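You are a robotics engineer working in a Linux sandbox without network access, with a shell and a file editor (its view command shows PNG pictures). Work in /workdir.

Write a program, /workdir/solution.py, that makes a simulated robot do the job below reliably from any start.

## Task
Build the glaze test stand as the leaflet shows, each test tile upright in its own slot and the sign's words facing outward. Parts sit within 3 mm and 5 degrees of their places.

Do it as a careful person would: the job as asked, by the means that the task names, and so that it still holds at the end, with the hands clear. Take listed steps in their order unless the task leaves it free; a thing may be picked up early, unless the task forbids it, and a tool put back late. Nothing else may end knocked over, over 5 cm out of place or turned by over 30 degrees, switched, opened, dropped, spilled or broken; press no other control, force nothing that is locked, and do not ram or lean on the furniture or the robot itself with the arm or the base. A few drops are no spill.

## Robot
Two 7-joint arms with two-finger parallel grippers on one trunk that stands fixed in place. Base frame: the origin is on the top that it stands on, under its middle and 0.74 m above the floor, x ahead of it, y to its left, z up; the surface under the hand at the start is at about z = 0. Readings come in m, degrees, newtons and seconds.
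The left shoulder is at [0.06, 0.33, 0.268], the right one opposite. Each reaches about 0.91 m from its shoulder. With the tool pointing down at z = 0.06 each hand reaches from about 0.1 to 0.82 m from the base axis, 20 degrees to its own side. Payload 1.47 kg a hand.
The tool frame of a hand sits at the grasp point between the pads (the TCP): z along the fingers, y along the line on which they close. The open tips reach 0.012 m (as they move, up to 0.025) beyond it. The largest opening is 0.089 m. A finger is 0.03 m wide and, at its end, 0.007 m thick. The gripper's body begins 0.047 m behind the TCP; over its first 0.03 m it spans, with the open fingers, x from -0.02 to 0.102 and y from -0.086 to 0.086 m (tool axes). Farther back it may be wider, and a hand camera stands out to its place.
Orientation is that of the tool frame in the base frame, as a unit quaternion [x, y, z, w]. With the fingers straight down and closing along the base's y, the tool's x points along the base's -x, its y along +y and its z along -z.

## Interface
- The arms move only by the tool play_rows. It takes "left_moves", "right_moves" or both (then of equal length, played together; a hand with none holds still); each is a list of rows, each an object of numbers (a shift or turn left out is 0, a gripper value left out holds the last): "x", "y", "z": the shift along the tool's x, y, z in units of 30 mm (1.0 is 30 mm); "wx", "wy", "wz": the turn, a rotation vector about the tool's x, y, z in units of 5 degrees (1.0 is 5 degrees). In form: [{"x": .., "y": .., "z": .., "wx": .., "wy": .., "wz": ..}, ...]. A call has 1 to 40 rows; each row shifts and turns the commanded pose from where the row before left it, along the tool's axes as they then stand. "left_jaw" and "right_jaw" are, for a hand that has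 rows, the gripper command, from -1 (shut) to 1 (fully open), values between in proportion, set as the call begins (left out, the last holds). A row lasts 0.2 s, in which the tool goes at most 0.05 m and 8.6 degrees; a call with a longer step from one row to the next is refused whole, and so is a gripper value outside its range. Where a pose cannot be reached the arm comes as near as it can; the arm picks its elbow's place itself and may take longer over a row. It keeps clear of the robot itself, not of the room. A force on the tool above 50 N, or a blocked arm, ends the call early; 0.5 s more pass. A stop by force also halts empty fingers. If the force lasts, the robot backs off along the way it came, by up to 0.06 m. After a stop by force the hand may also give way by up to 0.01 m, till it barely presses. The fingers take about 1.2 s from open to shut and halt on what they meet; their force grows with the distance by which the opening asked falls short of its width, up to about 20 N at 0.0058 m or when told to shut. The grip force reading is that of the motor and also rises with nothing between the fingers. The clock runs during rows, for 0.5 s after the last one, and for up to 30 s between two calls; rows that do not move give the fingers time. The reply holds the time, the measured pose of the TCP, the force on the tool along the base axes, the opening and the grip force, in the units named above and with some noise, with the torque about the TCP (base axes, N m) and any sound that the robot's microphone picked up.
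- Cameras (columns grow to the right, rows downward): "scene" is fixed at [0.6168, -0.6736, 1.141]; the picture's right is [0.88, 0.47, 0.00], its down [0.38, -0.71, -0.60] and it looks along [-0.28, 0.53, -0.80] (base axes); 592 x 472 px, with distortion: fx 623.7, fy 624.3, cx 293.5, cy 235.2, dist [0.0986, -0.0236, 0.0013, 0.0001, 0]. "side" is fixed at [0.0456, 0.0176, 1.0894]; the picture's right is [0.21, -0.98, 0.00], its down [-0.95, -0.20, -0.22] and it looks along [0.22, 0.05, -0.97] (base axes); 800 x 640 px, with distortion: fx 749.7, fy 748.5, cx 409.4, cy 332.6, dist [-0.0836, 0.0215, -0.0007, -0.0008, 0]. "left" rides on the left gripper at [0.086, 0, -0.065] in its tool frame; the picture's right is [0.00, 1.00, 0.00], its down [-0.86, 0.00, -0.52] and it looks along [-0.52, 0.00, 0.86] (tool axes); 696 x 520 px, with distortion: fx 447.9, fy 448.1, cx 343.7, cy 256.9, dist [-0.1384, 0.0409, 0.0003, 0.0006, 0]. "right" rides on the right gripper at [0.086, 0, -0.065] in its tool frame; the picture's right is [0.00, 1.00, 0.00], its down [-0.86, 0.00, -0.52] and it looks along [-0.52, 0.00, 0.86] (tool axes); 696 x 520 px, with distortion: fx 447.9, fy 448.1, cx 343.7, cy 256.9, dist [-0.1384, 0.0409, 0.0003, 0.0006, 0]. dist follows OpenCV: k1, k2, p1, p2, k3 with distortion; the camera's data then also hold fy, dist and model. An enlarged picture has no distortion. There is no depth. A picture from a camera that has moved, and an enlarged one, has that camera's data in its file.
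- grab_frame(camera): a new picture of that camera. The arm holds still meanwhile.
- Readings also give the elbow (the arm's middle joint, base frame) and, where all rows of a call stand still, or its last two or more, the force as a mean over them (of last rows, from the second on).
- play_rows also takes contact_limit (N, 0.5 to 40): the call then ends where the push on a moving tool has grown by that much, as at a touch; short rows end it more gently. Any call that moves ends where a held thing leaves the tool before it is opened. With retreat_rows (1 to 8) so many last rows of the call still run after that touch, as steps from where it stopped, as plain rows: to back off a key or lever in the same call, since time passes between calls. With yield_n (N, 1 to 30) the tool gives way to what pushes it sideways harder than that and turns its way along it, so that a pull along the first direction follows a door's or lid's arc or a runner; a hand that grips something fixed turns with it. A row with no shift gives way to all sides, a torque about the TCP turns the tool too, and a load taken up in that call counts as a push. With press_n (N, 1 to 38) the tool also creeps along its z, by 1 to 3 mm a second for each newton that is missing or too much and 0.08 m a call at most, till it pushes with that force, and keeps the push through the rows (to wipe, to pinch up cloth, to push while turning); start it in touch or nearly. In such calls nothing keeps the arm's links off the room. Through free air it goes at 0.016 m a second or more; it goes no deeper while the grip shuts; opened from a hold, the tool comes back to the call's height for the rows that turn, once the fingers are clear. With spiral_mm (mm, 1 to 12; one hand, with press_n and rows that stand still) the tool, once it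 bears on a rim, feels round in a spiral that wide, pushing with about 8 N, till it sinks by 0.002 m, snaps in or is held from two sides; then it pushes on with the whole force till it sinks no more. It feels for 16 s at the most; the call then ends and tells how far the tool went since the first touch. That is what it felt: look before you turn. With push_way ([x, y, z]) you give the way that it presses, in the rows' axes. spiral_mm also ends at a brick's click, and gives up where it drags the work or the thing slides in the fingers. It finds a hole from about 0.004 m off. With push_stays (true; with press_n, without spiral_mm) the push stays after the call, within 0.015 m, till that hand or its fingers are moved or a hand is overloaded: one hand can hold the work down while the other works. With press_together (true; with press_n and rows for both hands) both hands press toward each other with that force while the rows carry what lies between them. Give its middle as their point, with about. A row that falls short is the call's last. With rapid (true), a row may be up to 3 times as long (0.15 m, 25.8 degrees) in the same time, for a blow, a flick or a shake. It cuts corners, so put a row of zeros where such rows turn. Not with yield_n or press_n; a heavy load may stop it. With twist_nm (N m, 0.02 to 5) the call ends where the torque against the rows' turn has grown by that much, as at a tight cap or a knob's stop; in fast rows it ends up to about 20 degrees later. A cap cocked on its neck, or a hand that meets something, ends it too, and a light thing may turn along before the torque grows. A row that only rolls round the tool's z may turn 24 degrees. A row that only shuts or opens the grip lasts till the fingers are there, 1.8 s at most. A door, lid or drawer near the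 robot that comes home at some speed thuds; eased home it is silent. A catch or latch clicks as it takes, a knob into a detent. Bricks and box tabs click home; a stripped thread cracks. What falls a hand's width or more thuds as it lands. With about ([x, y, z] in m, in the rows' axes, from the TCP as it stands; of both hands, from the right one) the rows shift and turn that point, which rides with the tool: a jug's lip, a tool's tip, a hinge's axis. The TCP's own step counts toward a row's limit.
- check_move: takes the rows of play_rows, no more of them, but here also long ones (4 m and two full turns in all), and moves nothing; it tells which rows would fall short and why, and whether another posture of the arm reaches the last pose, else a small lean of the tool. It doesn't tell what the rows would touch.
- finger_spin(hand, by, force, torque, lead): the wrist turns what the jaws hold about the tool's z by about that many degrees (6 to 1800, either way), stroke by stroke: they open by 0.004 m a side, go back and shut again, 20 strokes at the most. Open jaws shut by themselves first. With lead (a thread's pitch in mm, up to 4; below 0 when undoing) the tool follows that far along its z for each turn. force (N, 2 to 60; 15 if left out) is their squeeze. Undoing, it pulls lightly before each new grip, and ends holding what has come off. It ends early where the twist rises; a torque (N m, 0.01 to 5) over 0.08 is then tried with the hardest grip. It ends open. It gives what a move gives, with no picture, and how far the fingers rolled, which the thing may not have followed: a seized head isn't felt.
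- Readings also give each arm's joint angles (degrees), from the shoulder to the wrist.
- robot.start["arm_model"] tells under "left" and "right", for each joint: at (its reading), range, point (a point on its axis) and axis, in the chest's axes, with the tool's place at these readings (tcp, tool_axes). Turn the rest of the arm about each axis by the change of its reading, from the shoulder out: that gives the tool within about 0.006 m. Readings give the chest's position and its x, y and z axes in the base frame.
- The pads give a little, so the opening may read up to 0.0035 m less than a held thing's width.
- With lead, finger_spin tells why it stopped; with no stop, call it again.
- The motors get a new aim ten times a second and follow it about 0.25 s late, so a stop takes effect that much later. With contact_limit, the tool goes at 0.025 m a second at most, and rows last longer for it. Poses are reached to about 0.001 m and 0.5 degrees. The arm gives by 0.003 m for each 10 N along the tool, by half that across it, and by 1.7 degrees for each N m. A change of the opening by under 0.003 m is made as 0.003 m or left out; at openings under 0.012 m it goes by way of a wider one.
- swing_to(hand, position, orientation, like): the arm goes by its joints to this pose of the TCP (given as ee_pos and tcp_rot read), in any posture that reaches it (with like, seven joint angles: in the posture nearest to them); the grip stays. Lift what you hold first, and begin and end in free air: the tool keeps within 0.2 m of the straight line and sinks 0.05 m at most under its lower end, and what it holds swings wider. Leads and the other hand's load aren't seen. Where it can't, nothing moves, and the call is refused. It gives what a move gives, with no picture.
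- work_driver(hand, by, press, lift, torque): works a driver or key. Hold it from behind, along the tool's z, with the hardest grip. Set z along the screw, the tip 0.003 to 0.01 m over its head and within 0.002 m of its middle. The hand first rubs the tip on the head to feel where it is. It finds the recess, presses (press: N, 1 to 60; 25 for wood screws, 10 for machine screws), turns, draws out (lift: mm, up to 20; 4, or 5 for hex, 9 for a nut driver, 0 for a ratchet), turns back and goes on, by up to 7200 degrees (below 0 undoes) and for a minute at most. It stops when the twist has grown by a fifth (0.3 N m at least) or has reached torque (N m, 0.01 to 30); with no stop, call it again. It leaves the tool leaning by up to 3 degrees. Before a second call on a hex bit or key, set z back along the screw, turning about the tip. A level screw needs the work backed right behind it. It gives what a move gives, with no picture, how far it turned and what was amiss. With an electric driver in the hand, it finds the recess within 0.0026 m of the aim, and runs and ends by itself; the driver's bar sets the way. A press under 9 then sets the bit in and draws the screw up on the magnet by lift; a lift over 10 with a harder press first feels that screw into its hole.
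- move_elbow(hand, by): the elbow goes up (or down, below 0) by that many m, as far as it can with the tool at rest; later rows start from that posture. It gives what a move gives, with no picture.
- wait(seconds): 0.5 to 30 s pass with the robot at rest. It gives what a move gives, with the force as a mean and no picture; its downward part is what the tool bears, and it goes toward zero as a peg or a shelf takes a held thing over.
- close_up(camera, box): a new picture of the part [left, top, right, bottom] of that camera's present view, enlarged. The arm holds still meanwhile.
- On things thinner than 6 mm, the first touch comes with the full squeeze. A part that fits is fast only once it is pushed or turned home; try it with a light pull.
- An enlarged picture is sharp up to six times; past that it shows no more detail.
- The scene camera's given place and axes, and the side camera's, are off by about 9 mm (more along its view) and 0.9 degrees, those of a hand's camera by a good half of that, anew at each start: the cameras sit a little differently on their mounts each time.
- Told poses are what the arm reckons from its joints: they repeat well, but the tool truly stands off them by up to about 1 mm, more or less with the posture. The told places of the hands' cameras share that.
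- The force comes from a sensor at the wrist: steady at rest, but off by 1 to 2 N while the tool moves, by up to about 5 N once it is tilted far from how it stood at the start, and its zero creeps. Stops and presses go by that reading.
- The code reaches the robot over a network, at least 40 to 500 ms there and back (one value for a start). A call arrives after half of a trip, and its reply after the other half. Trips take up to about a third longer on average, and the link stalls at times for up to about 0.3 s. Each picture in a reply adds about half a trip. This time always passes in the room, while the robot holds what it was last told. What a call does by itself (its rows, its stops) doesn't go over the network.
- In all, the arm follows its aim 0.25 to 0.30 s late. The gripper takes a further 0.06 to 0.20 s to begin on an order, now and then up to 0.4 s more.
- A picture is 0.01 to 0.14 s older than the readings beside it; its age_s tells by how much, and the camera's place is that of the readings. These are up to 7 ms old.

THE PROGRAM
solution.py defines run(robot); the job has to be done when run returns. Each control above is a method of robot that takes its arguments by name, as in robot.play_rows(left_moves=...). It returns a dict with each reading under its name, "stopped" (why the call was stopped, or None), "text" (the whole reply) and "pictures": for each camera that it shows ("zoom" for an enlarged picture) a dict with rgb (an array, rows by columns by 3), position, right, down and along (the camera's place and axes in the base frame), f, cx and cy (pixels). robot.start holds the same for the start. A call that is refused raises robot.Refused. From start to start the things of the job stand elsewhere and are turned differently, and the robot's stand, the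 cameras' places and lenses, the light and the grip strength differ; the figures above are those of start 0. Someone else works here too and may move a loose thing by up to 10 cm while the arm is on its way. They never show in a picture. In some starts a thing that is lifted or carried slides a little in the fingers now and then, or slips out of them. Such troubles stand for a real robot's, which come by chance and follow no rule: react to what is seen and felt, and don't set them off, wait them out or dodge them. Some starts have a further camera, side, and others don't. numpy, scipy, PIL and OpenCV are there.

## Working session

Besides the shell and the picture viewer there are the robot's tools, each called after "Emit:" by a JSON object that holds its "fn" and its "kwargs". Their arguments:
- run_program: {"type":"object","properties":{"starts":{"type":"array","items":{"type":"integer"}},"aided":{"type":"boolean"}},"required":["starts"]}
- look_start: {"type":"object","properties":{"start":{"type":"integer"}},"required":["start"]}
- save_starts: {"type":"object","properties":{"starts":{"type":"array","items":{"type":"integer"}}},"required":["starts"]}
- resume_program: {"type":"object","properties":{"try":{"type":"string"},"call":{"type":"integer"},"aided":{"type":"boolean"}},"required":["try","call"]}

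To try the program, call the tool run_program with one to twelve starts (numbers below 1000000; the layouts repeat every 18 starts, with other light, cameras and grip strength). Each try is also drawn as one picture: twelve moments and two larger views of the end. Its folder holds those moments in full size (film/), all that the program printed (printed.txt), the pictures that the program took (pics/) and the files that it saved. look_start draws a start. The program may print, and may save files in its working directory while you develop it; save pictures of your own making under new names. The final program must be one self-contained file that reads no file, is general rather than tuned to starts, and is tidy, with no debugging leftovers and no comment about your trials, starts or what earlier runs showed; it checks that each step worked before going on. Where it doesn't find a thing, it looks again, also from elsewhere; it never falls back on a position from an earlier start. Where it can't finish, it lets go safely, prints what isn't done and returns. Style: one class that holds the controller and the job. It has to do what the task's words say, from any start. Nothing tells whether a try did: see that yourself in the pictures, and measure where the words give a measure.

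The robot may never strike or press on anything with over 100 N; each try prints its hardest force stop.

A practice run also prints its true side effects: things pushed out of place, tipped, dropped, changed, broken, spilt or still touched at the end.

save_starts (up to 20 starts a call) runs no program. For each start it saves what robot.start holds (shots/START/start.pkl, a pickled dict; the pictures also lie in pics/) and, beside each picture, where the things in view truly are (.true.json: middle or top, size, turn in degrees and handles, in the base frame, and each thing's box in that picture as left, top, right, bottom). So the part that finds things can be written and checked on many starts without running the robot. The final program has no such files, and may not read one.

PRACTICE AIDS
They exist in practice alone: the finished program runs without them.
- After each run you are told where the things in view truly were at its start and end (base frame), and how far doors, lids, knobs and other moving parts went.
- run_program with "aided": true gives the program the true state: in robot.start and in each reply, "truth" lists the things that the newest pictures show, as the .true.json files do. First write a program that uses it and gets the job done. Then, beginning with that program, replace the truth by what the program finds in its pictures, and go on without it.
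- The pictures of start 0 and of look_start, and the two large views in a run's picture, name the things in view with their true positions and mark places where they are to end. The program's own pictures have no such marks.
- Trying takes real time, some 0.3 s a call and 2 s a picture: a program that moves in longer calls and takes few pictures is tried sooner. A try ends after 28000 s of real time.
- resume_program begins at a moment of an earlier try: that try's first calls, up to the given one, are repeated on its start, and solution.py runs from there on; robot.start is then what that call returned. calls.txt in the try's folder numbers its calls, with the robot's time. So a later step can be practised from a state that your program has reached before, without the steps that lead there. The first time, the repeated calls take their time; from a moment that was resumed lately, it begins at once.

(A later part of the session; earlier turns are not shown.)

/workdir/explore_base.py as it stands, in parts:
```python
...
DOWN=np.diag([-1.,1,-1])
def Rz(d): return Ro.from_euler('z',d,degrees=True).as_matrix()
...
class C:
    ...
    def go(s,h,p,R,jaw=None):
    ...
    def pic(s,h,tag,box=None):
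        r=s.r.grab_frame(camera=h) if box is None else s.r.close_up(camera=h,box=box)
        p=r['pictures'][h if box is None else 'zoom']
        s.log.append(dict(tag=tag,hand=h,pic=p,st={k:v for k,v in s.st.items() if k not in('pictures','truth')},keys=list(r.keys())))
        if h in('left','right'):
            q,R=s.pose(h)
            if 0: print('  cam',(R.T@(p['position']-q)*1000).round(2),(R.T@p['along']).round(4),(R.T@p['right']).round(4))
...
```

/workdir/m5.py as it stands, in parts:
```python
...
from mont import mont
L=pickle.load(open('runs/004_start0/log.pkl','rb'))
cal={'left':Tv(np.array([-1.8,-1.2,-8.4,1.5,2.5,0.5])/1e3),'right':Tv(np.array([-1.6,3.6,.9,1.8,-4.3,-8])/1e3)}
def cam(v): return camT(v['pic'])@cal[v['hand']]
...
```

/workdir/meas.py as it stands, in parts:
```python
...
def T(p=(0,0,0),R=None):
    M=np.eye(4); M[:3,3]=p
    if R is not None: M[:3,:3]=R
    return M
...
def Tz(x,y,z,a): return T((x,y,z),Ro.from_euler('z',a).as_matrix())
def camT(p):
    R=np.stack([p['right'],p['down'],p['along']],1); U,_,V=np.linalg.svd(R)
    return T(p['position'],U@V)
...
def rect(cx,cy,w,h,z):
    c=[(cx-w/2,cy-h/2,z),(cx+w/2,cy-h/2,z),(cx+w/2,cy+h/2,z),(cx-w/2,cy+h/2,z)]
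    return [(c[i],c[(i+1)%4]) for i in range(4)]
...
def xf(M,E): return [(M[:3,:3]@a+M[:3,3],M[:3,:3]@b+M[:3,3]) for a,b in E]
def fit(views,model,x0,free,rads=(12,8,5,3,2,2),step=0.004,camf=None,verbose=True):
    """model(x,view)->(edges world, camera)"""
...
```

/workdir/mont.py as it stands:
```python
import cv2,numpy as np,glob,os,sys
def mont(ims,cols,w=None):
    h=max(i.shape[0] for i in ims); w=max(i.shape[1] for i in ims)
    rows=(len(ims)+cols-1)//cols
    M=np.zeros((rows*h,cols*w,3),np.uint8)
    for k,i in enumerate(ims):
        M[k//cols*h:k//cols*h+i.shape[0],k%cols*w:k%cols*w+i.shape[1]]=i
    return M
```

View /workdir/v/b.png

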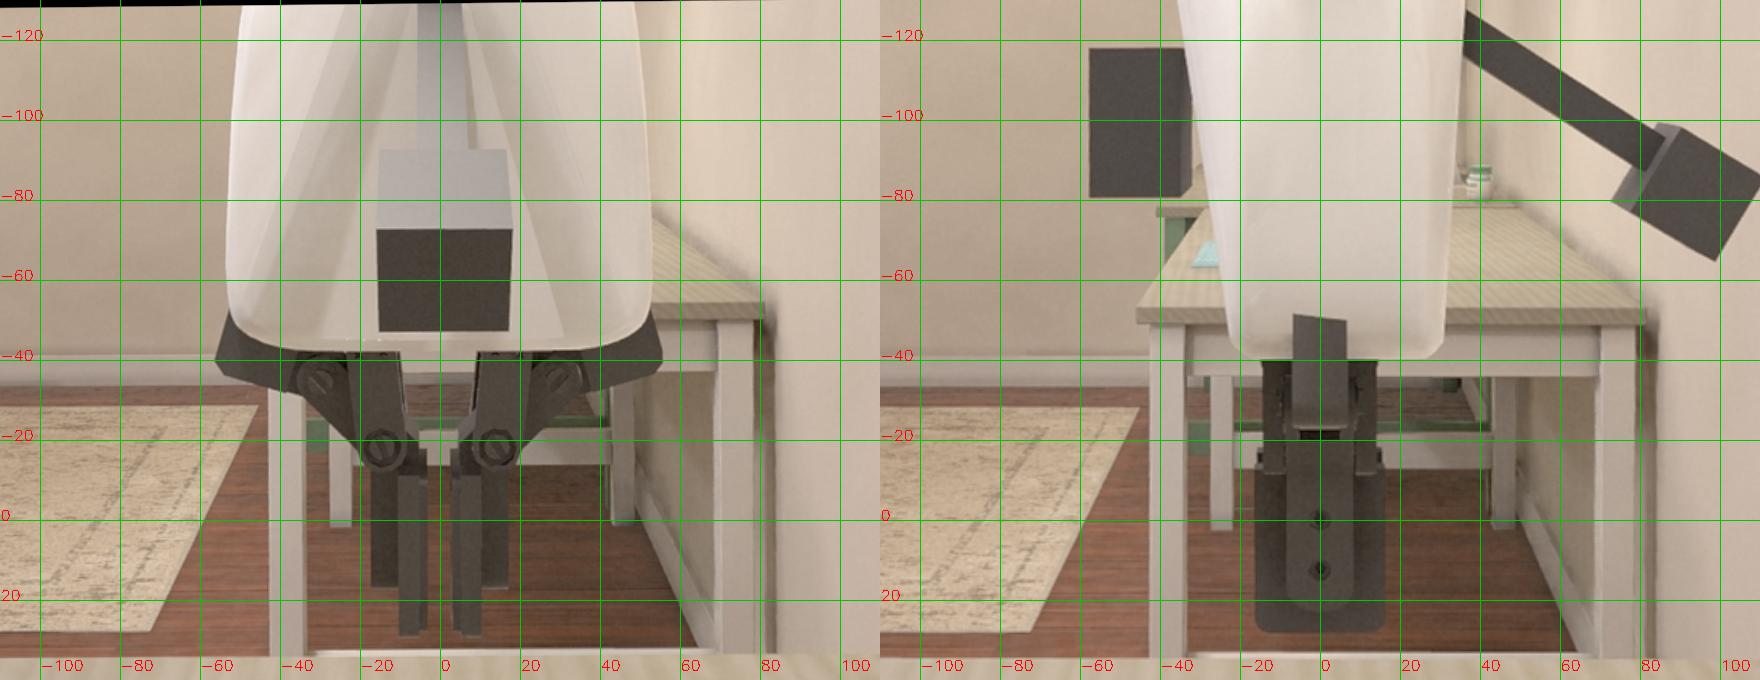

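```bash
cd /workdir; cp explore_base.py solution.py; cat >> solution.py <<'E'
def run(robot):
    c=C(robot)
    c.go('right',[0.3,-0.4,0.3],DOWN)
    c.go('left',[0.33,0.12,0.10],Rz(180)@DOWN)
    c.go('left',[0.29,0.12,0.10],Rz(180)@DOWN)
    box=[150,0,546,300]
    c.pic('left','a',box)
    seq=[{},{},{'x':.5},{'x':.5},{'x':-.3},{'x':-.3},{'x':-.3},{'y':.3},{'y':.3},{'y':-.2},{'y':-.2},{'y':-1},{'z':2},{'z':2},{'z':5},{'z':-5},{'wz':.2},{'wz':.2},{'wz':-.2},{'wz':-.2},{'wx':.2},{'wx':.2},{'wx':-.2},{'wy':.3},{'wy':-.3},{}]
    for m in seq:
        row={k:(v/5 if k[0]=='w' else v/30) for k,v in m.items()}
        c.st=robot.play_rows(left_moves=[row,{}])
        c.pic('left',str(m),box)
    r=robot.swing_to(hand='left',position=[0.3,0.3,0.25],orientation=[float(v) for v in Ro.from_matrix(Rz(90)@DOWN).as_quat()],like=[7,-30,0,140,0,70,-83])
    print(r['text'])
    r=robot.move_elbow(hand='left',by=0.1); print(r['text'])
    r=robot.play_rows(left_moves=[{'z':.1}]*10,contact_limit=3); print(r['text'])
    r=robot.wait(seconds=.5); print(r['text'])
    pickle.dump(c.log,open('log.pkl','wb'))
E
cat > m7.py <<'E'
from m5 import *
import sys
L=pickle.load(open(sys.argv[1]+'/log.pkl','rb'))
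def plinth(x):
    return rect(0,0,.166,.25,.018)+rect(.012,.1,.1212,.0112,.018)+rect(.012,-.1,.1212,.0112,.018)+rect(-.068,0,.0072,.1012,.018)
C0=cam(L[0]); x=dict(x=.32,y=.02,z=0,a=0)
model=lambda x,v:(xf(Tz(x['x'],x['y'],x['z'],x['a']),plinth(x)),cam(v))
x=fit(L[:1],model,x,['x','y','z','a'],rads=(15,8,4,3))
E=xf(Tz(x['x'],x['y'],x['z'],x['a']),plinth(x))
def pose(v): return T(v['st']['left_ee_pos'],Ro.from_quat(v['st']['left_tcp_rot']).as_matrix())
M=np.linalg.inv(pose(L[0]))@camT(L[0]['pic']); Mi=np.linalg.inv(M)
def vec(A): return np.r_[A[:3,3]*1000,np.degrees(Ro.from_matrix(A[:3,:3]).as_rotvec())].round(2)
np.set_printoptions(suppress=True,linewidth=200)
cmd=np.zeros(6)
for v in L:
    if v['tag']!='a':
        for k,a in eval(v['tag']).items(): cmd[['x','y','z','wx','wy','wz'].index(k)]+=a
    y=fit([v],lambda y,v:(xf(Tz(y['x'],y['y'],y['z'],y['a']),plinth(x)),cam(v)),x,['x','y','z','a'],rads=(8,4,3),verbose=False)
    print(cmd,'tcp',vec(np.linalg.inv(pose(L[0]))@pose(v)),'cam',vec(np.linalg.inv(pose(L[0]))@camT(v['pic'])@Mi),'plinth drift',np.round([(y[k]-x[k])*1000 for k in'xyza'],2))
E
```

```text
(no output)
```

Emit:
{"fn": "run_program", "kwargs": {"starts": [0]}}

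```text
start 0: the program ran to its end; ended at 49 s after 60 calls; force stops 0; side effects: none; picture: runs/005_start0/film.png
truly, at the start (base frame, m): stepped side middle [0.338, 0.257, 0.057], turned -98.0 degrees; stepped side middle [0.33, 0.201, 0.057], turned -98.0 degrees; title sign middle [0.249, 0.241, 0.024], turned -98.0 degrees; slotted rail middle [0.277, 0.343, 0.009], turned -6.0 degrees; red test tile middle [0.385, -0.23, 0.034], turned -65.0 degrees; orange test tile middle [0.408, -0.155, 0.034], turned -65.0 degrees; yellow test tile middle [0.338, -0.252, 0.034], turned -65.0 degrees; slotted rail middle [0.33, 0.4, 0.009], turned 0.0 degrees; green test tile middle [0.363, -0.305, 0.034], turned -65.0 degrees; white test tile middle [0.457, -0.26, 0.034], turned -65.0 degrees; blue test tile middle [0.361, -0.177, 0.034], turned -65.0 degrees; slotted rail middle [0.217, 0.502, 0.009], turned -28.0 degrees; purple test tile middle [0.433, -0.208, 0.034], turned -65.0 degrees; pink test tile middle [0.41, -0.282, 0.034], turned -65.0 degrees; black test tile middle [0.314, -0.199, 0.034], turned -65.0 degrees; parts block middle [0.319, 0.231, 0.008], turned -98.0 degrees
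truly, at the end (base frame, m): stepped side middle [0.338, 0.257, 0.057], turned -98.0 degrees; stepped side middle [0.33, 0.201, 0.057], turned -98.0 degrees; title sign middle [0.249, 0.241, 0.024], turned -98.0 degrees; slotted rail middle [0.277, 0.343, 0.009], turned -6.0 degrees; red test tile middle [0.385, -0.23, 0.034], turned -65.0 degrees; orange test tile middle [0.408, -0.155, 0.034], turned -65.0 degrees; yellow test tile middle [0.338, -0.252, 0.034], turned -65.0 degrees; slotted rail middle [0.33, 0.4, 0.009], turned 0.0 degrees; green test tile middle [0.363, -0.305, 0.034], turned -65.0 degrees; white test tile middle [0.457, -0.26, 0.034], turned -65.0 degrees; blue test tile middle [0.361, -0.177, 0.034], turned -65.0 degrees; slotted rail middle [0.217, 0.502, 0.009], turned -28.0 degrees; purple test tile middle [0.433, -0.208, 0.034], turned -65.0 degrees; pink test tile middle [0.41, -0.282, 0.034], turned -65.0 degrees; black test tile middle [0.314, -0.199, 0.034], turned -65.0 degrees; parts block middle [0.319, 0.231, 0.008], turned -98.0 degrees
gles: [44.4, -63.1, -35.0, 140.1, -31.0, 97.0, -157.3]
right_elbow: [-0.0919, -0.521, 0.439]
chest position: [-0.0001, -0.0002, 0.2678]
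chest axes: [[1.0, 0.0, 0.0], [0.0, 1.0, 0.0], [0.0, 0.0, 1.0]]
time_s: 45.1
left_ee_pos: [0.2999, 0.3004, 0.25]
left_tcp_rot: [-0.707, 0.708, 0.0, -0.001]
left_force: [0.0, -0.4, -0.1]
left_torque: [0.06, 0.0, 0.0]
left_opening: 0.0887
left_finger_force: 0.0
left_joint angles: [8.3, -48.6, -1.0, 152.1, -0.7, 76.6, -82.3]
left_elbow: [-0.1228, 0.3581, 0.5009]
left hand out of reach, approached as far as the arm can: row 1
right_ee_pos: [0.3001, -0.4007, 0.2998]
right_tcp_rot: [0.0, 1.0, 0.0, 0.0]
right_force: [0.1, -0.2, -0.5]
right_torque: [0.02, 0.02, 0.0]
right_opening: 0.0887
right_finger_force: 0.1
right_joint angles: [44.4, -63.1, -35.0, 140.1, -31.1, 97.0, -157.3]
right_elbow: [-0.0919, -0.521, 0.439]
chest position: [-0.0001, -0.0002, 0.2678]
chest axes: [[1.0, 0.0, 0.0], [0.0, 1.0, 0.0], [0.0, 0.0, 1.0]]
time_s: 47.8
left_ee_pos: [0.3004, 0.3004, 0.2202]
left_tcp_rot: [-0.707, 0.708, 0.0, -0.001]
left_force: [0.3, -0.2, 0.1]
left_torque: [0.02, 0.03, 0.01]
left_opening: 0.0887
left_finger_force: 0.0
left_joint angles: [8.4, -48.0, -1.2, 156.6, -0.9, 71.5, -82.2]
left_elbow: [-0.1209, 0.3581, 0.503]
right_ee_pos: [0.3001, -0.4007, 0.2998]
right_tcp_rot: [0.0, 1.0, 0.0, 0.0]
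right_force: [-0.1, -0.1, -0.5]
right_torque: [0.01, 0.0, 0.0]
right_opening: 0.0887
right_finger_force: 0.0
right_joint angles: [44.4, -63.1, -35.0, 140.1, -31.1, 97.0, -157.3]
right_elbow: [-0.0919, -0.521, 0.439]
left joints allow a turn about the tool's z of: [170.0, -240.0]
chest position: [-0.0001, -0.0002, 0.2678]
chest axes: [[1.0, 0.0, 0.0], [0.0, 1.0, 0.0], [0.0, 0.0, 1.0]]
time_s: 48.9
left_ee_pos: [0.3005, 0.3004, 0.2203]
left_tcp_rot: [-0.707, 0.708, 0.0, -0.001]
left_force: [0.1, -0.2, 0.2]
left_mean force: [0.1, -0.21, 0.06]
left_torque: [0.02, 0.0, 0.01]
left_opening: 0.0887
left_finger_force: 0.1
left_joint angles: [8.4, -48.1, -1.2, 156.6, -0.8, 71.5, -82.2]
left_elbow: [-0.1209, 0.3581, 0.503]
right_ee_pos: [0.3001, -0.4007, 0.2998]
right_tcp_rot: [0.0, 1.0, 0.0, 0.0]
right_force: [-0.1, -0.2, -0.6]
right_mean force: [-0.03, -0.15, -0.47]
right_torque: [0.03, -0.01, 0.0]
right_opening: 0.0887
right_finger_force: 0.2
right_joint angles: [44.4, -63.1, -35.0, 140.1, -31.1, 97.0, -157.3]
right_elbow: [-0.0919, -0.521, 0.439]
chest position: [-0.0001, -0.0002, 0.2678]
chest axes: [[1.0, 0.0, 0.0], [0.0, 1.0, 0.0], [0.0, 0.0, 1.0]]
```

```bash
cd /workdir; d=$(ls -d runs/* | tail -1); python3 m7.py $d; grep -v "^right\|^chest" $d/printed.txt | tail -42
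```

```text
med res [0.32]
[0. 0. 0. 0. 0. 0.] tcp [ 0. -0.  0. -0.  0.  0.] cam [ 0. -0.  0.  0. -0.  0.] plinth drift [ 0.  0. -0. -0.]
[0. 0. 0. 0. 0. 0.] tcp [ 0.1  0.  -0.1 -0.   0.   0. ] cam [-0.    0.08 -0.1   0.    0.    0.01] plinth drift [-0.02 -0.13  0.09 -0.21]
[0. 0. 0. 0. 0. 0.] tcp [-0.   0.  -0.1 -0.   0.   0. ] cam [-0.    0.08 -0.1   0.    0.    0.01] plinth drift [-0.05 -0.13  0.05 -0.27]
[0.5 0.  0.  0.  0.  0. ] tcp [-0.   0.  -0.1 -0.   0.   0. ] cam [ 0.    0.08 -0.1   0.    0.    0.01] plinth drift [-0.05 -0.13  0.05 -0.26]
[1. 0. 0. 0. 0. 0.] tcp [ 1.2   0.41 -0.2  -0.    0.    0.  ] cam [ 1.48  0.52 -0.02 -0.   -0.01 -0.01] plinth drift [ 0.18 -0.15  0.04  0.31]
[0.7 0.  0.  0.  0.  0. ] tcp [-0.3 -0.  -0.3 -0.   0.   0. ] cam [-0.09  0.07 -0.28  0.    0.01  0.01] plinth drift [-0.11 -0.07  0.26 -0.36]
[0.4 0.  0.  0.  0.  0. ] tcp [-0.2 -0.1 -0.3 -0.   0.   0. ] cam [-0.   -0.02 -0.2   0.01  0.    0.01] plinth drift [ 0.01 -0.    0.23 -0.12]
[0.1 0.  0.  0.  0.  0. ] tcp [-0.2 -0.1 -0.3 -0.   0.   0. ] cam [ 0.   -0.02 -0.2   0.01  0.    0.01] plinth drift [ 0.01  0.    0.23 -0.12]
[0.1 0.3 0.  0.  0.  0. ] tcp [-0.2 -0.1 -0.3 -0.   0.   0. ] cam [-0.   -0.02 -0.2   0.01  0.    0.01] plinth drift [ 0.   -0.01  0.22 -0.05]
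[0.1 0.6 0.  0.  0.  0. ] tcp [ 0.4  0.7 -0.  -0.   0.   0. ] cam [ 0.51  0.87 -0.08  0.03  0.01 -0.  ] plinth drift [0.13 0.06 0.15 0.17]
[0.1 0.4 0.  0.  0.  0. ] tcp [ 0.4  0.7 -0.1 -0.   0.   0. ] cam [ 0.51  0.78 -0.08  0.03  0.02 -0.01] plinth drift [0.15 0.13 0.16 0.29]
[0.1 0.2 0.  0.  0.  0. ] tcp [-0.2 -0.1  0.  -0.   0.   0. ] cam [-0.29  0.21  0.02  0.01  0.01 -0.02] plinth drift [-0.21 -0.22  0.06  0.29]
[ 0.1 -0.8  0.   0.   0.   0. ] tcp [-0.2 -0.1  0.  -0.   0.   0. ] cam [-0.2   0.3   0.11  0.02  0.   -0.01] plinth drift [-0.17 -0.28 -0.05  0.13]
[ 0.1 -0.8  2.   0.   0.   0. ] tcp [-0.39 -0.8   1.2  -0.    0.11  0.  ] cam [-0.59 -0.62  2.3   0.02  0.   -0.01] plinth drift [-0.49  0.07 -0.72 -0.14]
[ 0.1 -0.8  4.   0.   0.   0. ] tcp [-0.48 -0.81  3.4  -0.    0.    0.  ] cam [ 0.2  -0.76  3.38  0.04 -0.01  0.01] plinth drift [-43471.01    108.4      15.12    105.66]
[ 0.1 -0.8  9.   0.   0.   0. ] tcp [-0.16 -0.52  8.5  -0.    0.    0.  ] cam [-0.06 -0.33  8.51  0.02  0.01 -0.  ] plinth drift [-9429.41    17.96     1.88    11.21]
[ 0.1 -0.8  4.   0.   0.   0. ] tcp [-0.68 -0.81  3.9  -0.    0.    0.  ] cam [-0.25 -0.63  3.74  0.01  0.03  0.01] plinth drift [ 0.01  0.09  0.08 -0.06]
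[ 0.1 -0.8  4.   0.   0.   0.2] tcp [-0.68 -0.81  3.9   0.   -0.    0.57] cam [-0.17 -0.56  3.92  0.01  0.01  0.5 ] plinth drift [-14144.05     36.94      1.44     38.67]
[ 0.1 -0.8  4.   0.   0.   0.4] tcp [-0.68 -0.81  3.9   0.   -0.    0.57] cam [-0.17 -0.56  3.93  0.01  0.02  0.49] plinth drift [195.16  -0.41  -0.05  -0.08]
[ 0.1 -0.8  4.   0.   0.   0.2] tcp [-0.68 -0.81  3.9   0.   -0.    0.57] cam [-0.17 -0.56  3.93  0.01  0.02  0.49] plinth drift [-1598.2      4.18    -0.09     4.06]
[ 0.1 -0.8  4.   0.   0.   0. ] tcp [-0.68 -0.81  3.9   0.   -0.    0.57] cam [-0.17 -0.56  3.92  0.01  0.01  0.49] plinth drift [234.73  -0.51  -0.04  -0.22]
[ 0.1 -0.8  4.   0.2  0.   0. ] tcp [-0.68 -0.81  3.9   0.   -0.    0.57] cam [-0.17 -0.56  3.93  0.01  0.02  0.5 ] plinth drift [234.73  -0.51  -0.03  -0.27]
[ 0.1 -0.8  4.   0.4  0.   0. ] tcp [-0.58 -0.71  4.    0.46 -0.23 -0.  ] cam [-0.12 -0.54  3.89  0.46 -0.21  0.01] plinth drift [ 0.15  0.11  0.19 -0.03]
[ 0.1 -0.8  4.   0.2  0.   0. ] tcp [-0.68 -0.71  3.9   0.   -0.    0.11] cam [-0.16 -0.4   4.03  0.    0.02 -0.01] plinth drift [240.68  -0.56  -0.03   0.17]
[ 0.1 -0.8  4.   0.2  0.3  0. ] tcp [-0.68 -0.81  4.    0.   -0.    0.11] cam [-0.17 -0.42  4.02  0.01  0.01  0.  ] plinth drift [243.06  -0.56  -0.02   0.16]
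[ 0.1 -0.8  4.   0.2  0.   0. ] tcp [-0.68 -0.71  4.    0.   -0.    0.11] cam [-0.16 -0.42  4.02  0.01  0.02  0.  ] plinth drift [243.04  -0.56  -0.02   0.15]
[ 0.1 -0.8  4.   0.2  0.   0. ] tcp [-0.58 -0.71  4.    0.   -0.    0.11] cam [-0.17 -0.42  4.02  0.01  0.01  0.  ] plinth drift [243.14  -0.56  -0.02   0.14]
left [0.33 0.12 0.1 ] [-0.8  0.9  0.6] [0.11 0.23 0.23] None [20.5, -12.7, 18.0, 153.3, 5.9, 38.9, 33.4] 0.0887 8.9
left [0.29 0.12 0.1 ] [ 1.  -0.3 -0.5] [-0.11 -0.23 -0.34] None [23.8, -18.9, 19.6, 158.6, 10.1, 39.7, 35.0] 0.0887 10.3
time_s: 44.2
left_ee_pos: [0.2998, 0.3006, 0.25]
left_tcp_rot: [-0.707, 0.708, -0.001, -0.002]
left_force: [0.0, -0.4, 0.0]
left_torque: [0.06, -0.01, 0.01]
left_opening: 0.0887
left_finger_force: 0.1
left_joint angles: [8.3, -48.7, -1.1, 152.1, -0.7, 76.6, -82.4]
left_elbow: [-0.1228, 0.3581, 0.5009]
time_s: 45.1
left_ee_pos: [0.2999, 0.3004, 0.25]
left_tcp_rot: [-0.707, 0.708, 0.0, -0.001]
left_force: [0.0, -0.4, -0.1]
left_torque: [0.06, 0.0, 0.0]
left_opening: 0.0887
left_finger_force: 0.0
left_joint angles: [8.3, -48.6, -1.0, 152.1, -0.7, 76.6, -82.3]
left_elbow: [-0.1228, 0.3581, 0.5009]
left hand out of reach, approached as far as the arm can: row 1
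time_s: 47.8
left_ee_pos: [0.3004, 0.3004, 0.2202]
left_tcp_rot: [-0.707, 0.708, 0.0, -0.001]
left_force: [0.3, -0.2, 0.1]
left_torque: [0.02, 0.03, 0.01]
left_opening: 0.0887
left_finger_force: 0.0
left_joint angles: [8.4, -48.0, -1.2, 156.6, -0.9, 71.5, -82.2]
left_elbow: [-0.1209, 0.3581, 0.503]
left joints allow a turn about the tool's z of: [170.0, -240.0]
time_s: 48.9
left_ee_pos: [0.3005, 0.3004, 0.2203]
left_tcp_rot: [-0.707, 0.708, 0.0, -0.001]
left_force: [0.1, -0.2, 0.2]
left_mean force: [0.1, -0.21, 0.06]
left_torque: [0.02, 0.0, 0.01]
left_opening: 0.0887
left_finger_force: 0.1
left_joint angles: [8.4, -48.1, -1.2, 156.6, -0.8, 71.5, -82.2]
left_elbow: [-0.1209, 0.3581, 0.503]
```

```bash
cd /workdir; cp explore_base.py solution.py; cat >> solution.py <<'E'
def run(robot):
    c=C(robot); rng=np.random.default_rng(1); out=[]
    for pl,pr,yl,yr in(([0.33,0.2,0.3],[0.3,-0.3,0.3],90,-60),([0.25,0.45,0.25],[0.35,-0.1,0.25],150,-140)):
        c.go('left',pl,Rz(yl)@DOWN); c.go('right',pr,Rz(yr)@DOWN)
        pts=[];cur=np.zeros(3)
        for k in range(36):
            new=rng.uniform(-2,2,3); d=(new-cur)/30; cur=new
            row=dict(x=float(d[0]),y=float(d[1]),z=float(d[2]))
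            c.st=robot.play_rows(left_moves=[row,{}],right_moves=[row,{}])
            pts.append((cur,c.pose('left'),c.pose('right')))
        out.append(pts)
    pickle.dump(out,open('log.pkl','wb'))
E
cat > m8.py <<'E'
import pickle,sys,numpy as np
for d in sys.argv[1:]:
  for pts in pickle.load(open(d+'/log.pkl','rb')):
    for h in(1,2):
        P=np.array([p[h][0] for p in pts])*1000; R=pts[0][h][1]; cmd=np.array([p[0] for p in pts])@R.T
        best=[]
        for q in np.arange(.7,1.5,.02):
          for a in np.arange(0,90,1.):
            u=np.array([np.cos(np.radians(a)),np.sin(np.radians(a)),0]); v=np.array([-u[1],u[0],0])
            best.append((abs(np.exp(2j*np.pi*P@u/q).mean())+abs(np.exp(2j*np.pi*P@v/q).mean()),q,a))
        s,q,a=max(best); print(d[-8:],h,'score %.2f q %.2f yaw %.0f'%(s/2,q,a),'z',round(abs(np.exp(2j*np.pi*P[:,2]).mean()),2),'resid sd',(P-cmd).std(0).round(2))
E
```

```text
(no output)
```

Emit:
{"fn": "run_program", "kwargs": {"starts": [0,1,18]}}

```text
start 0: the program ran to its end; ended at 87 s after 76 calls; force stops 0; side effects: none; picture: runs/006_start0/film.png
truly, at the start (base frame, m): stepped side middle [0.338, 0.257, 0.057], turned -98.0 degrees; stepped side middle [0.33, 0.201, 0.057], turned -98.0 degrees; title sign middle [0.249, 0.241, 0.024], turned -98.0 degrees; slotted rail middle [0.277, 0.343, 0.009], turned -6.0 degrees; red test tile middle [0.385, -0.23, 0.034], turned -65.0 degrees; orange test tile middle [0.408, -0.155, 0.034], turned -65.0 degrees; yellow test tile middle [0.338, -0.252, 0.034], turned -65.0 degrees; slotted rail middle [0.33, 0.4, 0.009], turned 0.0 degrees; green test tile middle [0.363, -0.305, 0.034], turned -65.0 degrees; white test tile middle [0.457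, -0.26, 0.034], turned -65.0 degrees; blue test tile middle [0.361, -0.177, 0.034], turned -65.0 degrees; slotted rail middle [0.217, 0.502, 0.009], turned -28.0 degrees; purple test tile middle [0.433, -0.208, 0.034], turned -65.0 degrees; pink test tile middle [0.41, -0.282, 0.034], turned -65.0 degrees; black test tile middle [0.314, -0.199, 0.034], turned -65.0 degrees; parts block middle [0.319, 0.231, 0.008], turned -98.0 degrees
truly, at the end (base frame, m): stepped side middle [0.338, 0.257, 0.057], turned -98.0 degrees; stepped side middle [0.33, 0.201, 0.057], turned -98.0 degrees; title sign middle [0.249, 0.241, 0.024], turned -98.0 degrees; slotted rail middle [0.277, 0.343, 0.009], turned -6.0 degrees; red test tile middle [0.385, -0.23, 0.034], turned -65.0 degrees; orange test tile middle [0.408, -0.155, 0.034], turned -65.0 degrees; yellow test tile middle [0.338, -0.252, 0.034], turned -65.0 degrees; slotted rail middle [0.33, 0.4, 0.009], turned 0.0 degrees; green test tile middle [0.363, -0.305, 0.034], turned -65.0 degrees; white test tile middle [0.457, -0.26, 0.034], turned -65.0 degrees; blue test tile middle [0.361, -0.177, 0.034], turned -65.0 degrees; slotted rail middle [0.217, 0.502, 0.009], turned -28.0 degrees; purple test tile middle [0.433, -0.208, 0.034], turned -65.0 degrees; pink test tile middle [0.41, -0.282, 0.034], turned -65.0 degrees; black test tile middle [0.314, -0.199, 0.034], turned -65.0 degrees; slate plinth middle [0.32, 0.02, 0.009], turned -90.0 degrees
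left [0.33 0.2  0.3 ] [0.2 0.5 0.6] [ 0.16 -0.    0.16] None [22.6, -35.7, 2.3, 136.7, 1.3, 78.8, -65.9] 0.0887 3.6
right [ 0.3 -0.3  0.3] [-0.5 -0.3 -0.4] [-0.17 -0.3   0.16] None [36.4, -52.0, -18.7, 143.3, -14.9, 87.1, -94.5] 0.0887 6.5
left [0.25 0.45 0.25] [0.2 0.4 0.5] [0.   0.   0.02] None [-9.2, -55.5, -16.6, 153.4, -13.8, 81.2, -46.7] 0.0887 46.2
right [ 0.35 -0.1   0.25] [-0.7  0.1  0.4] [ 0.33 -0.24 -0.13] None [26.4, -20.3, 10.6, 133.1, 4.3, 67.2, -5.4] 0.0887 49.6

start 1: the program ran to its end; ended at 105 s after 76 calls; force stops 0; side effects: none; picture: runs/006_start1/film.png
truly, at the start (base frame, m): stepped side middle [0.277, 0.168, 0.057], turned -90.0 degrees; stepped side middle [0.277, 0.112, 0.057], turned -90.0 degrees; title sign middle [0.191, 0.141, 0.024], turned -90.0 degrees; slotted rail middle [0.33, 0.24, 0.009], turned 0.0 degrees; red test tile middle [0.319, -0.353, 0.034], turned -117.0 degrees; orange test tile middle [0.392, -0.325, 0.034], turned -117.0 degrees; yellow test tile middle [0.273, -0.329, 0.034], turned -117.0 degrees; slotted rail middle [0.386, 0.31, 0.009], turned 1.0 degrees; green test tile middle [0.246, -0.381, 0.034], turned -117.0 degrees; white test tile middle [0.339, -0.428, 0.034], turned -117.0 degrees; blue test tile middle [0.345, -0.301, 0.034], turned -117.0 degrees; slotted rail middle [0.334, 0.413, 0.009], turned -11.0 degrees; purple test tile middle [0.365, -0.377, 0.034], turned -117.0 degrees; pink test tile middle [0.293, -0.405, 0.034], turned -117.0 degrees; black test tile middle [0.299, -0.278, 0.034], turned -117.0 degrees; leaflet middle [0.581, -0.007, 0.133], turned -97.0 degrees
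truly, at the end (base frame, m): stepped side middle [0.277, 0.168, 0.057], turned -90.0 degrees; stepped side middle [0.277, 0.112, 0.057], turned -90.0 degrees; title sign middle [0.191, 0.141, 0.024], turned -90.0 degrees; slotted rail middle [0.33, 0.24, 0.009], turned 0.0 degrees; red test tile middle [0.319, -0.353, 0.034], turned -117.0 degrees; orange test tile middle [0.392, -0.325, 0.034], turned -117.0 degrees; yellow test tile middle [0.273, -0.329, 0.034], turned -117.0 degrees; slotted rail middle [0.386, 0.31, 0.009], turned 1.0 degrees; green test tile middle [0.246, -0.381, 0.034], turned -117.0 degrees; white test tile middle [0.339, -0.428, 0.034], turned -117.0 degrees; blue test tile middle [0.345, -0.301, 0.034], turned -117.0 degrees; slotted rail middle [0.334, 0.413, 0.009], turned -11.0 degrees; purple test tile middle [0.365, -0.377, 0.034], turned -117.0 degrees; pink test tile middle [0.293, -0.405, 0.034], turned -117.0 degrees; black test tile middle [0.299, -0.278, 0.034], turned -117.0 degrees; tile setter middle [0.319, -0.353, 0.008], turned -117.0 degrees
left [0.33 0.2  0.3 ] [ 0.1  0.  -1. ] [-0.   -0.16 -0.08] None [20.0, -35.5, 4.4, 136.7, 2.5, 78.8, -66.9] 0.0888 3.8
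right [ 0.3 -0.3  0.3] [0.2 0.9 0.1] [0.06 0.1  0.1 ] None [-94.9, -92.9, 34.9, 135.6, 46.0, 127.6, 175.4] 0.0888 6.9
left [0.25 0.45 0.25] [-0.2 -0.1 -0.1] [-0.3   0.2   0.13] None [-11.1, -55.1, -15.5, 153.6, -12.5, 80.9, -48.2] 0.0888 56.6
right [ 0.35 -0.1   0.25] [ -39.8 -158.5   40.8] [ 4.000e-02 -1.100e-01 -6.324e+01] None [-120.9, -111.4, 20.8, 129.7, 50.0, 154.4, 175.2] 0.0888 58.0

start 18: the program ran to its end; ended at 89 s after 76 calls; force stops 0; side effects: none; picture: runs/006_start18/film.png
truly, at the start (base frame, m): stepped side middle [0.338, 0.257, 0.057], turned -98.0 degrees; stepped side middle [0.33, 0.201, 0.057], turned -98.0 degrees; title sign middle [0.249, 0.241, 0.024], turned -98.0 degrees; slotted rail middle [0.277, 0.343, 0.009], turned -6.0 degrees; red test tile middle [0.386, -0.23, 0.034], turned -65.0 degrees; orange test tile middle [0.408, -0.155, 0.034], turned -65.0 degrees; yellow test tile middle [0.338, -0.252, 0.034], turned -65.0 degrees; slotted rail middle [0.33, 0.4, 0.009], turned 0.0 degrees; green test tile middle [0.363, -0.304, 0.034], turned -65.0 degrees; white test tile middle [0.457, -0.26, 0.034], turned -65.0 degrees; blue test tile middle [0.361, -0.177, 0.034], turned -65.0 degrees; slotted rail middle [0.217, 0.502, 0.009], turned -28.0 degrees; purple test tile middle [0.433, -0.208, 0.034], turned -65.0 degrees; pink test tile middle [0.41, -0.282, 0.034], turned -65.0 degrees; black test tile middle [0.314, -0.199, 0.034], turned -65.0 degrees; tile setter middle [0.386, -0.23, 0.008], turned -65.0 degrees
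truly, at the end (base frame, m): stepped side middle [0.338, 0.257, 0.057], turned -98.0 degrees; stepped side middle [0.33, 0.201, 0.057], turned -98.0 degrees; title sign middle [0.249, 0.241, 0.024], turned -98.0 degrees; slotted rail middle [0.277, 0.343, 0.009], turned -6.0 degrees; red test tile middle [0.386, -0.23, 0.034], turned -65.0 degrees; orange test tile middle [0.408, -0.155, 0.034], turned -65.0 degrees; yellow test tile middle [0.338, -0.252, 0.034], turned -65.0 degrees; slotted rail middle [0.33, 0.4, 0.009], turned 0.0 degrees; green test tile middle [0.363, -0.304, 0.034], turned -65.0 degrees; white test tile middle [0.457, -0.26, 0.034], turned -65.0 degrees; blue test tile middle [0.361, -0.177, 0.034], turned -65.0 degrees; slotted rail middle [0.217, 0.502, 0.009], turned -28.0 degrees; purple test tile middle [0.433, -0.208, 0.034], turned -65.0 degrees; pink test tile middle [0.41, -0.282, 0.034], turned -65.0 degrees; black test tile middle [0.314, -0.199, 0.034], turned -65.0 degrees; slate plinth middle [0.32, 0.02, 0.009], turned -90.0 degrees
left [0.33 0.2  0.3 ] [-0.1  0.2  0.2] [-0.   -0.16  0.08] None [47.6, -37.3, -16.3, 136.4, -10.0, 80.0, -53.8] 0.0889 3.7
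right [ 0.3 -0.3  0.3] [-0.8  0.4  0.4] [ 0.26 -0.02  0.26] None [48.4, -55.2, -25.5, 142.3, -20.7, 90.4, -86.7] 0.0889 6.5
left [0.25 0.45 0.25] [-0.1 -0.9 -0.9] [-0.25 -0.05 -0.2 ] None [10.8, -62.4, -29.1, 152.5, -25.5, 87.2, -32.1] 0.0889 47.3
right [ 0.35 -0.1   0.25] [ 0.7 -0.1  0.8] [-0.12  0.32 -0.13] None [39.8, -20.3, -1.3, 133.5, -0.6, 66.4, -1.2] 0.0889 50.7
```

```bash
cd /workdir; python3 m8.py $(ls -d runs/* | tail -3)
```

```text
6_start0 1 score 0.32 q 1.02 yaw 50 z 0.31 resid sd [0.3 0.3 0.3]
6_start0 2 score 0.30 q 1.00 yaw 29 z 0.42 resid sd [0.26 0.33 0.31]
6_start0 1 score 0.32 q 0.88 yaw 45 z 0.44 resid sd [0.29 0.34 0.27]
6_start0 2 score 0.38 q 1.06 yaw 29 z 0.09 resid sd [0.34 0.3  0.27]
6_start1 1 score 0.43 q 0.70 yaw 63 z 0.12 resid sd [0.35 0.24 0.32]
6_start1 2 score 0.35 q 0.78 yaw 45 z 0.28 resid sd [0.33 0.28 0.29]
6_start1 1 score 0.32 q 0.78 yaw 70 z 0.25 resid sd [0.27 0.32 0.29]
6_start1 2 score 0.22 q 0.76 yaw 89 z 0.26 resid sd [0.39 0.65 0.39]
_start18 1 score 0.30 q 0.80 yaw 60 z 0.42 resid sd [0.3  0.3  0.34]
_start18 2 score 0.40 q 0.88 yaw 88 z 0.52 resid sd [0.3  0.37 0.32]
_start18 1 score 0.30 q 0.80 yaw 66 z 0.1 resid sd [0.23 0.29 0.38]
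_start18 2 score 0.50 q 1.02 yaw 30 z 0.35 resid sd [0.32 0.32 0.29]
```

```bash
cd /workdir; cat > m8.py <<'E'
import pickle,sys,numpy as np
np.set_printoptions(suppress=True,linewidth=200,precision=2)
for d in sys.argv[1:]:
  for pts in pickle.load(open(d+'/log.pkl','rb')):
    for h in(1,2):
        P=np.array([p[h][0] for p in pts])*1000; R=pts[0][h][1]; cmd=np.array([p[0] for p in pts])@R.T
        res=P-cmd; res-=res.mean(0)
        best=[]
        for q in np.arange(.7,1.5,.02):
          for a in np.arange(0,90,1.):
            u=np.array([np.cos(np.radians(a)),np.sin(np.radians(a)),0]); v=np.array([-u[1],u[0],0])
            best.append((sum(abs(((res@w)*np.exp(2j*np.pi*cmd@w/q)).mean()) for w in(u,v)),q,a))
        s,q,a=max(best); print(d[-8:],h,'score %.3f q %.2f yaw %.0f'%(s/2,q,a),'z',max((round(abs((res[:,2]*np.exp(2j*np.pi*cmd[:,2]/q)).mean()),3),round(q,2)) for q in np.arange(.7,1.5,.02)))
E
python3 m8.py $(ls -d runs/* | tail -3); python3 -c "
import pickle
for s in range(18):
    st=pickle.load(open(f'shots/{s}/start.pkl','rb')); print(s,st['left_joint angles'],st['right_joint angles'])"
```

```text
6_start0 1 score 0.094 q 0.88 yaw 55 z (np.float64(0.072), np.float64(1.24))
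6_start0 2 score 0.105 q 1.06 yaw 68 z (np.float64(0.095), np.float64(1.1))
6_start0 1 score 0.105 q 0.76 yaw 87 z (np.float64(0.058), np.float64(0.98))
6_start0 2 score 0.105 q 0.92 yaw 40 z (np.float64(0.105), np.float64(1.06))
6_start1 1 score 0.077 q 1.12 yaw 27 z (np.float64(0.109), np.float64(0.72))
6_start1 2 score 0.093 q 0.90 yaw 74 z (np.float64(0.089), np.float64(1.42))
6_start1 1 score 0.086 q 1.14 yaw 6 z (np.float64(0.077), np.float64(1.24))
6_start1 2 score 0.142 q 0.76 yaw 36 z (np.float64(0.072), np.float64(1.48))
_start18 1 score 0.097 q 0.88 yaw 0 z (np.float64(0.096), np.float64(1.14))
_start18 2 score 0.084 q 0.80 yaw 59 z (np.float64(0.146), np.float64(1.2))
_start18 1 score 0.080 q 1.24 yaw 38 z (np.float64(0.145), np.float64(1.26))
_start18 2 score 0.102 q 1.02 yaw 32 z (np.float64(0.09), np.float64(1.36))
0 [38.5, -16.1, -14.9, 128.3, -4.4, 67.3, -154.2] [62.9, -30.7, -25.0, 123.6, -12.5, 84.9, -137.8]
1 [34.0, 10.5, 7.6, 91.2, -1.4, 78.4, -138.2] [-63.0, -26.7, 37.7, 127.6, 16.5, 74.7, 147.1]
2 [68.2, -34.3, -28.9, 125.0, -15.8, 86.1, -135.0] [27.7, -4.8, 2.0, 118.1, 0.2, 66.6, -150.3]
3 [11.4, 14.1, 26.6, 87.7, -6.4, 79.7, -141.6] [-83.2, -14.9, -0.2, 123.5, 0.0, 71.4, 96.7]
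4 [32.5, -8.1, 8.1, 112.8, 1.2, 75.3, -139.7] [72.8, -45.5, -40.9, 126.4, -27.8, 91.0, -139.0]
5 [61.1, -22.5, -22.7, 122.7, -8.7, 78.4, -138.2] [76.0, -40.2, -45.8, 129.7, -28.0, 82.0, -137.9]
6 [75.9, -41.8, -42.9, 124.3, -27.0, 89.1, -138.3] [30.0, 0.7, 3.7, 111.0, -0.1, 68.3, -146.3]
7 [26.7, -2.5, 4.7, 114.5, 0.2, 67.9, -148.6] [76.4, -39.1, -43.0, 122.1, -25.5, 88.8, -138.9]
8 [27.1, -4.3, 2.9, 116.9, 0.2, 67.3, -150.0] [107.1, -40.6, -88.9, 104.2, -41.4, 79.8, -152.6]
9 [46.7, -12.8, -7.4, 113.3, -1.7, 79.4, -140.2] [71.0, -52.6, -38.5, 127.9, -29.9, 96.6, -138.8]
10 [13.1, 10.5, 23.9, 98.4, -4.6, 71.9, -141.8] [-63.3, -26.8, 33.4, 119.2, 14.4, 83.9, 145.7]
11 [38.6, -15.2, -14.7, 128.3, -4.1, 66.5, -153.9] [74.1, -43.0, -43.6, 129.5, -28.3, 85.1, -138.4]
12 [61.4, -26.7, -23.9, 125.6, -10.7, 79.3, -138.2] [77.7, -36.1, -48.7, 131.2, -27.1, 76.1, -137.9]
13 [38.6, -18.7, -15.1, 120.9, -4.9, 77.3, -154.6] [76.7, -37.5, -44.0, 123.2, -25.1, 86.1, -139.0]
14 [61.6, -29.5, -23.8, 122.4, -11.5, 85.1, -138.4] [79.4, -34.0, -46.7, 123.3, -24.2, 82.3, -138.4]
15 [4.0, 10.3, 24.8, 99.3, -4.6, 71.5, -150.1] [73.2, -46.1, -39.7, 123.6, -27.6, 94.4, -139.0]
16 [28.1, 9.8, 13.7, 90.8, -2.4, 79.7, -138.3] [-87.9, -14.7, -0.8, 124.6, -0.3, 70.2, 91.4]
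17 [34.9, -9.4, 5.0, 109.8, 0.9, 79.5, -140.2] [-103.5, -19.2, 35.0, 119.1, 11.1, 77.1, 107.4]
```

```bash
cd /workdir; cp explore_base.py solution.py; cat >> solution.py <<'E'
def run(robot):
    c=C(robot); rng=np.random.default_rng(2)
    c.go('right',[0.3,-0.4,0.3],DOWN)
    c.go('left',[0.33,0.07,0.10],Rz(180)@DOWN)
    c.go('left',[0.25,0.07,0.10],Rz(180)@DOWN)
    box=[0,0,696,400]
    cur=np.zeros(3)
    for k in range(60):
        if k<20: new=np.array([.25*k,0,0])
        elif k<30: new=cur+np.array([0,0,.3])
        elif k<45: new=rng.uniform(-2,2,3)
        else: new=np.array([1,1,0.])*(k%2)+np.array([0,0,5.])*(k%3==0)
        d=(new-cur)/30; cur=new
        c.st=robot.play_rows(left_moves=[dict(x=float(d[0]),y=float(d[1]),z=float(d[2])),{},{}])
        c.pic('left',cur.copy(),box)
    pickle.dump(c.log,open('log.pkl','wb'))
E
cat > m7.py <<'E'
from m5 import *
import sys
L=pickle.load(open(sys.argv[1]+'/log.pkl','rb'))
def plinth(x):
    return rect(0,0,.166,.25,.018)+rect(.012,.1,.1212,.0112,.018)+rect(.012,-.1,.1212,.0112,.018)+rect(-.068,0,.0072,.1012,.018)
x=dict(x=.32,y=.02,z=0,a=0)
model=lambda x,v:(xf(Tz(x['x'],x['y'],x['z'],x['a']),plinth(x)),cam(v))
x=fit(L[:1],model,x,['x','y','z','a'],rads=(10,6,4,3))
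np.set_printoptions(suppress=True,linewidth=200,precision=2,formatter={'float':'{:6.2f}'.format})
S=np.array([1,-1,-1])*1000; out=[]
for v in L:
    y=fit([v],model,x,['x','y','z'],rads=(4,3),verbose=False)
    c=(v['pic']['position']-L[0]['pic']['position'])*S; true=c-np.array([y[k]-x[k] for k in'xyz'])*S
    tcp=(np.array(v['st']['left_ee_pos'])-L[0]['st']['left_ee_pos'])*S
    print(v['tag'],'true',true,'true-cmd',true-v['tag'],'tcp-true',tcp-true,'cam-true',c-true)
E
```

```text
(no output)
```

Emit:
{"fn": "run_program", "kwargs": {"starts": [0]}}

```text
start 0: the program ran to its end; ended at 93 s after 123 calls; force stops 0; side effects: none; picture: runs/007_start0/film.png
truly, at the start (base frame, m): stepped side middle [0.338, 0.257, 0.057], turned -98.0 degrees; stepped side middle [0.33, 0.201, 0.057], turned -98.0 degrees; title sign middle [0.249, 0.241, 0.024], turned -98.0 degrees; slotted rail middle [0.277, 0.343, 0.009], turned -6.0 degrees; red test tile middle [0.385, -0.23, 0.034], turned -65.0 degrees; orange test tile middle [0.408, -0.155, 0.034], turned -65.0 degrees; yellow test tile middle [0.338, -0.252, 0.034], turned -65.0 degrees; slotted rail middle [0.33, 0.4, 0.009], turned 0.0 degrees; green test tile middle [0.363, -0.305, 0.034], turned -65.0 degrees; white test tile middle [0.457, -0.26, 0.034], turned -65.0 degrees; blue test tile middle [0.361, -0.177, 0.034], turned -65.0 degrees; slotted rail middle [0.217, 0.502, 0.009], turned -28.0 degrees; purple test tile middle [0.433, -0.208, 0.034], turned -65.0 degrees; pink test tile middle [0.41, -0.282, 0.034], turned -65.0 degrees; black test tile middle [0.314, -0.199, 0.034], turned -65.0 degrees; parts block middle [0.319, 0.231, 0.008], turned -98.0 degrees
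truly, at the end (base frame, m): stepped side middle [0.338, 0.257, 0.057], turned -98.0 degrees; stepped side middle [0.33, 0.201, 0.057], turned -98.0 degrees; title sign middle [0.249, 0.241, 0.024], turned -98.0 degrees; slotted rail middle [0.277, 0.343, 0.009], turned -6.0 degrees; red test tile middle [0.385, -0.23, 0.034], turned -65.0 degrees; orange test tile middle [0.408, -0.155, 0.034], turned -65.0 degrees; yellow test tile middle [0.338, -0.252, 0.034], turned -65.0 degrees; slotted rail middle [0.33, 0.4, 0.009], turned 0.0 degrees; green test tile middle [0.363, -0.305, 0.034], turned -65.0 degrees; white test tile middle [0.457, -0.26, 0.034], turned -65.0 degrees; blue test tile middle [0.361, -0.177, 0.034], turned -65.0 degrees; slotted rail middle [0.217, 0.502, 0.009], turned -28.0 degrees; purple test tile middle [0.433, -0.208, 0.034], turned -65.0 degrees; pink test tile middle [0.41, -0.282, 0.034], turned -65.0 degrees; black test tile middle [0.314, -0.199, 0.034], turned -65.0 degrees; slate plinth middle [0.32, 0.02, 0.009], turned -90.0 degrees
right [ 0.3 -0.4  0.3] [-0.2 -0.6 -0.4] [0. 0. 0.] None [44.4, -63.2, -35.0, 140.2, -31.1, 97.0, -157.3] 0.0887 2.6
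left [0.33 0.07 0.1 ] [-0.5  0.7  0.3] [-0.11 -0.11  0.11] None [26.2, -6.1, 17.8, 146.8, 3.1, 39.0, 41.3] 0.0887 8.9
left [0.25 0.07 0.1 ] [ 0.2 -0.2 -0.5] [-0.11 -0.11  0.23] None [32.5, -17.0, 22.4, 156.8, 10.3, 39.4, 46.0] 0.0887 10.5
```

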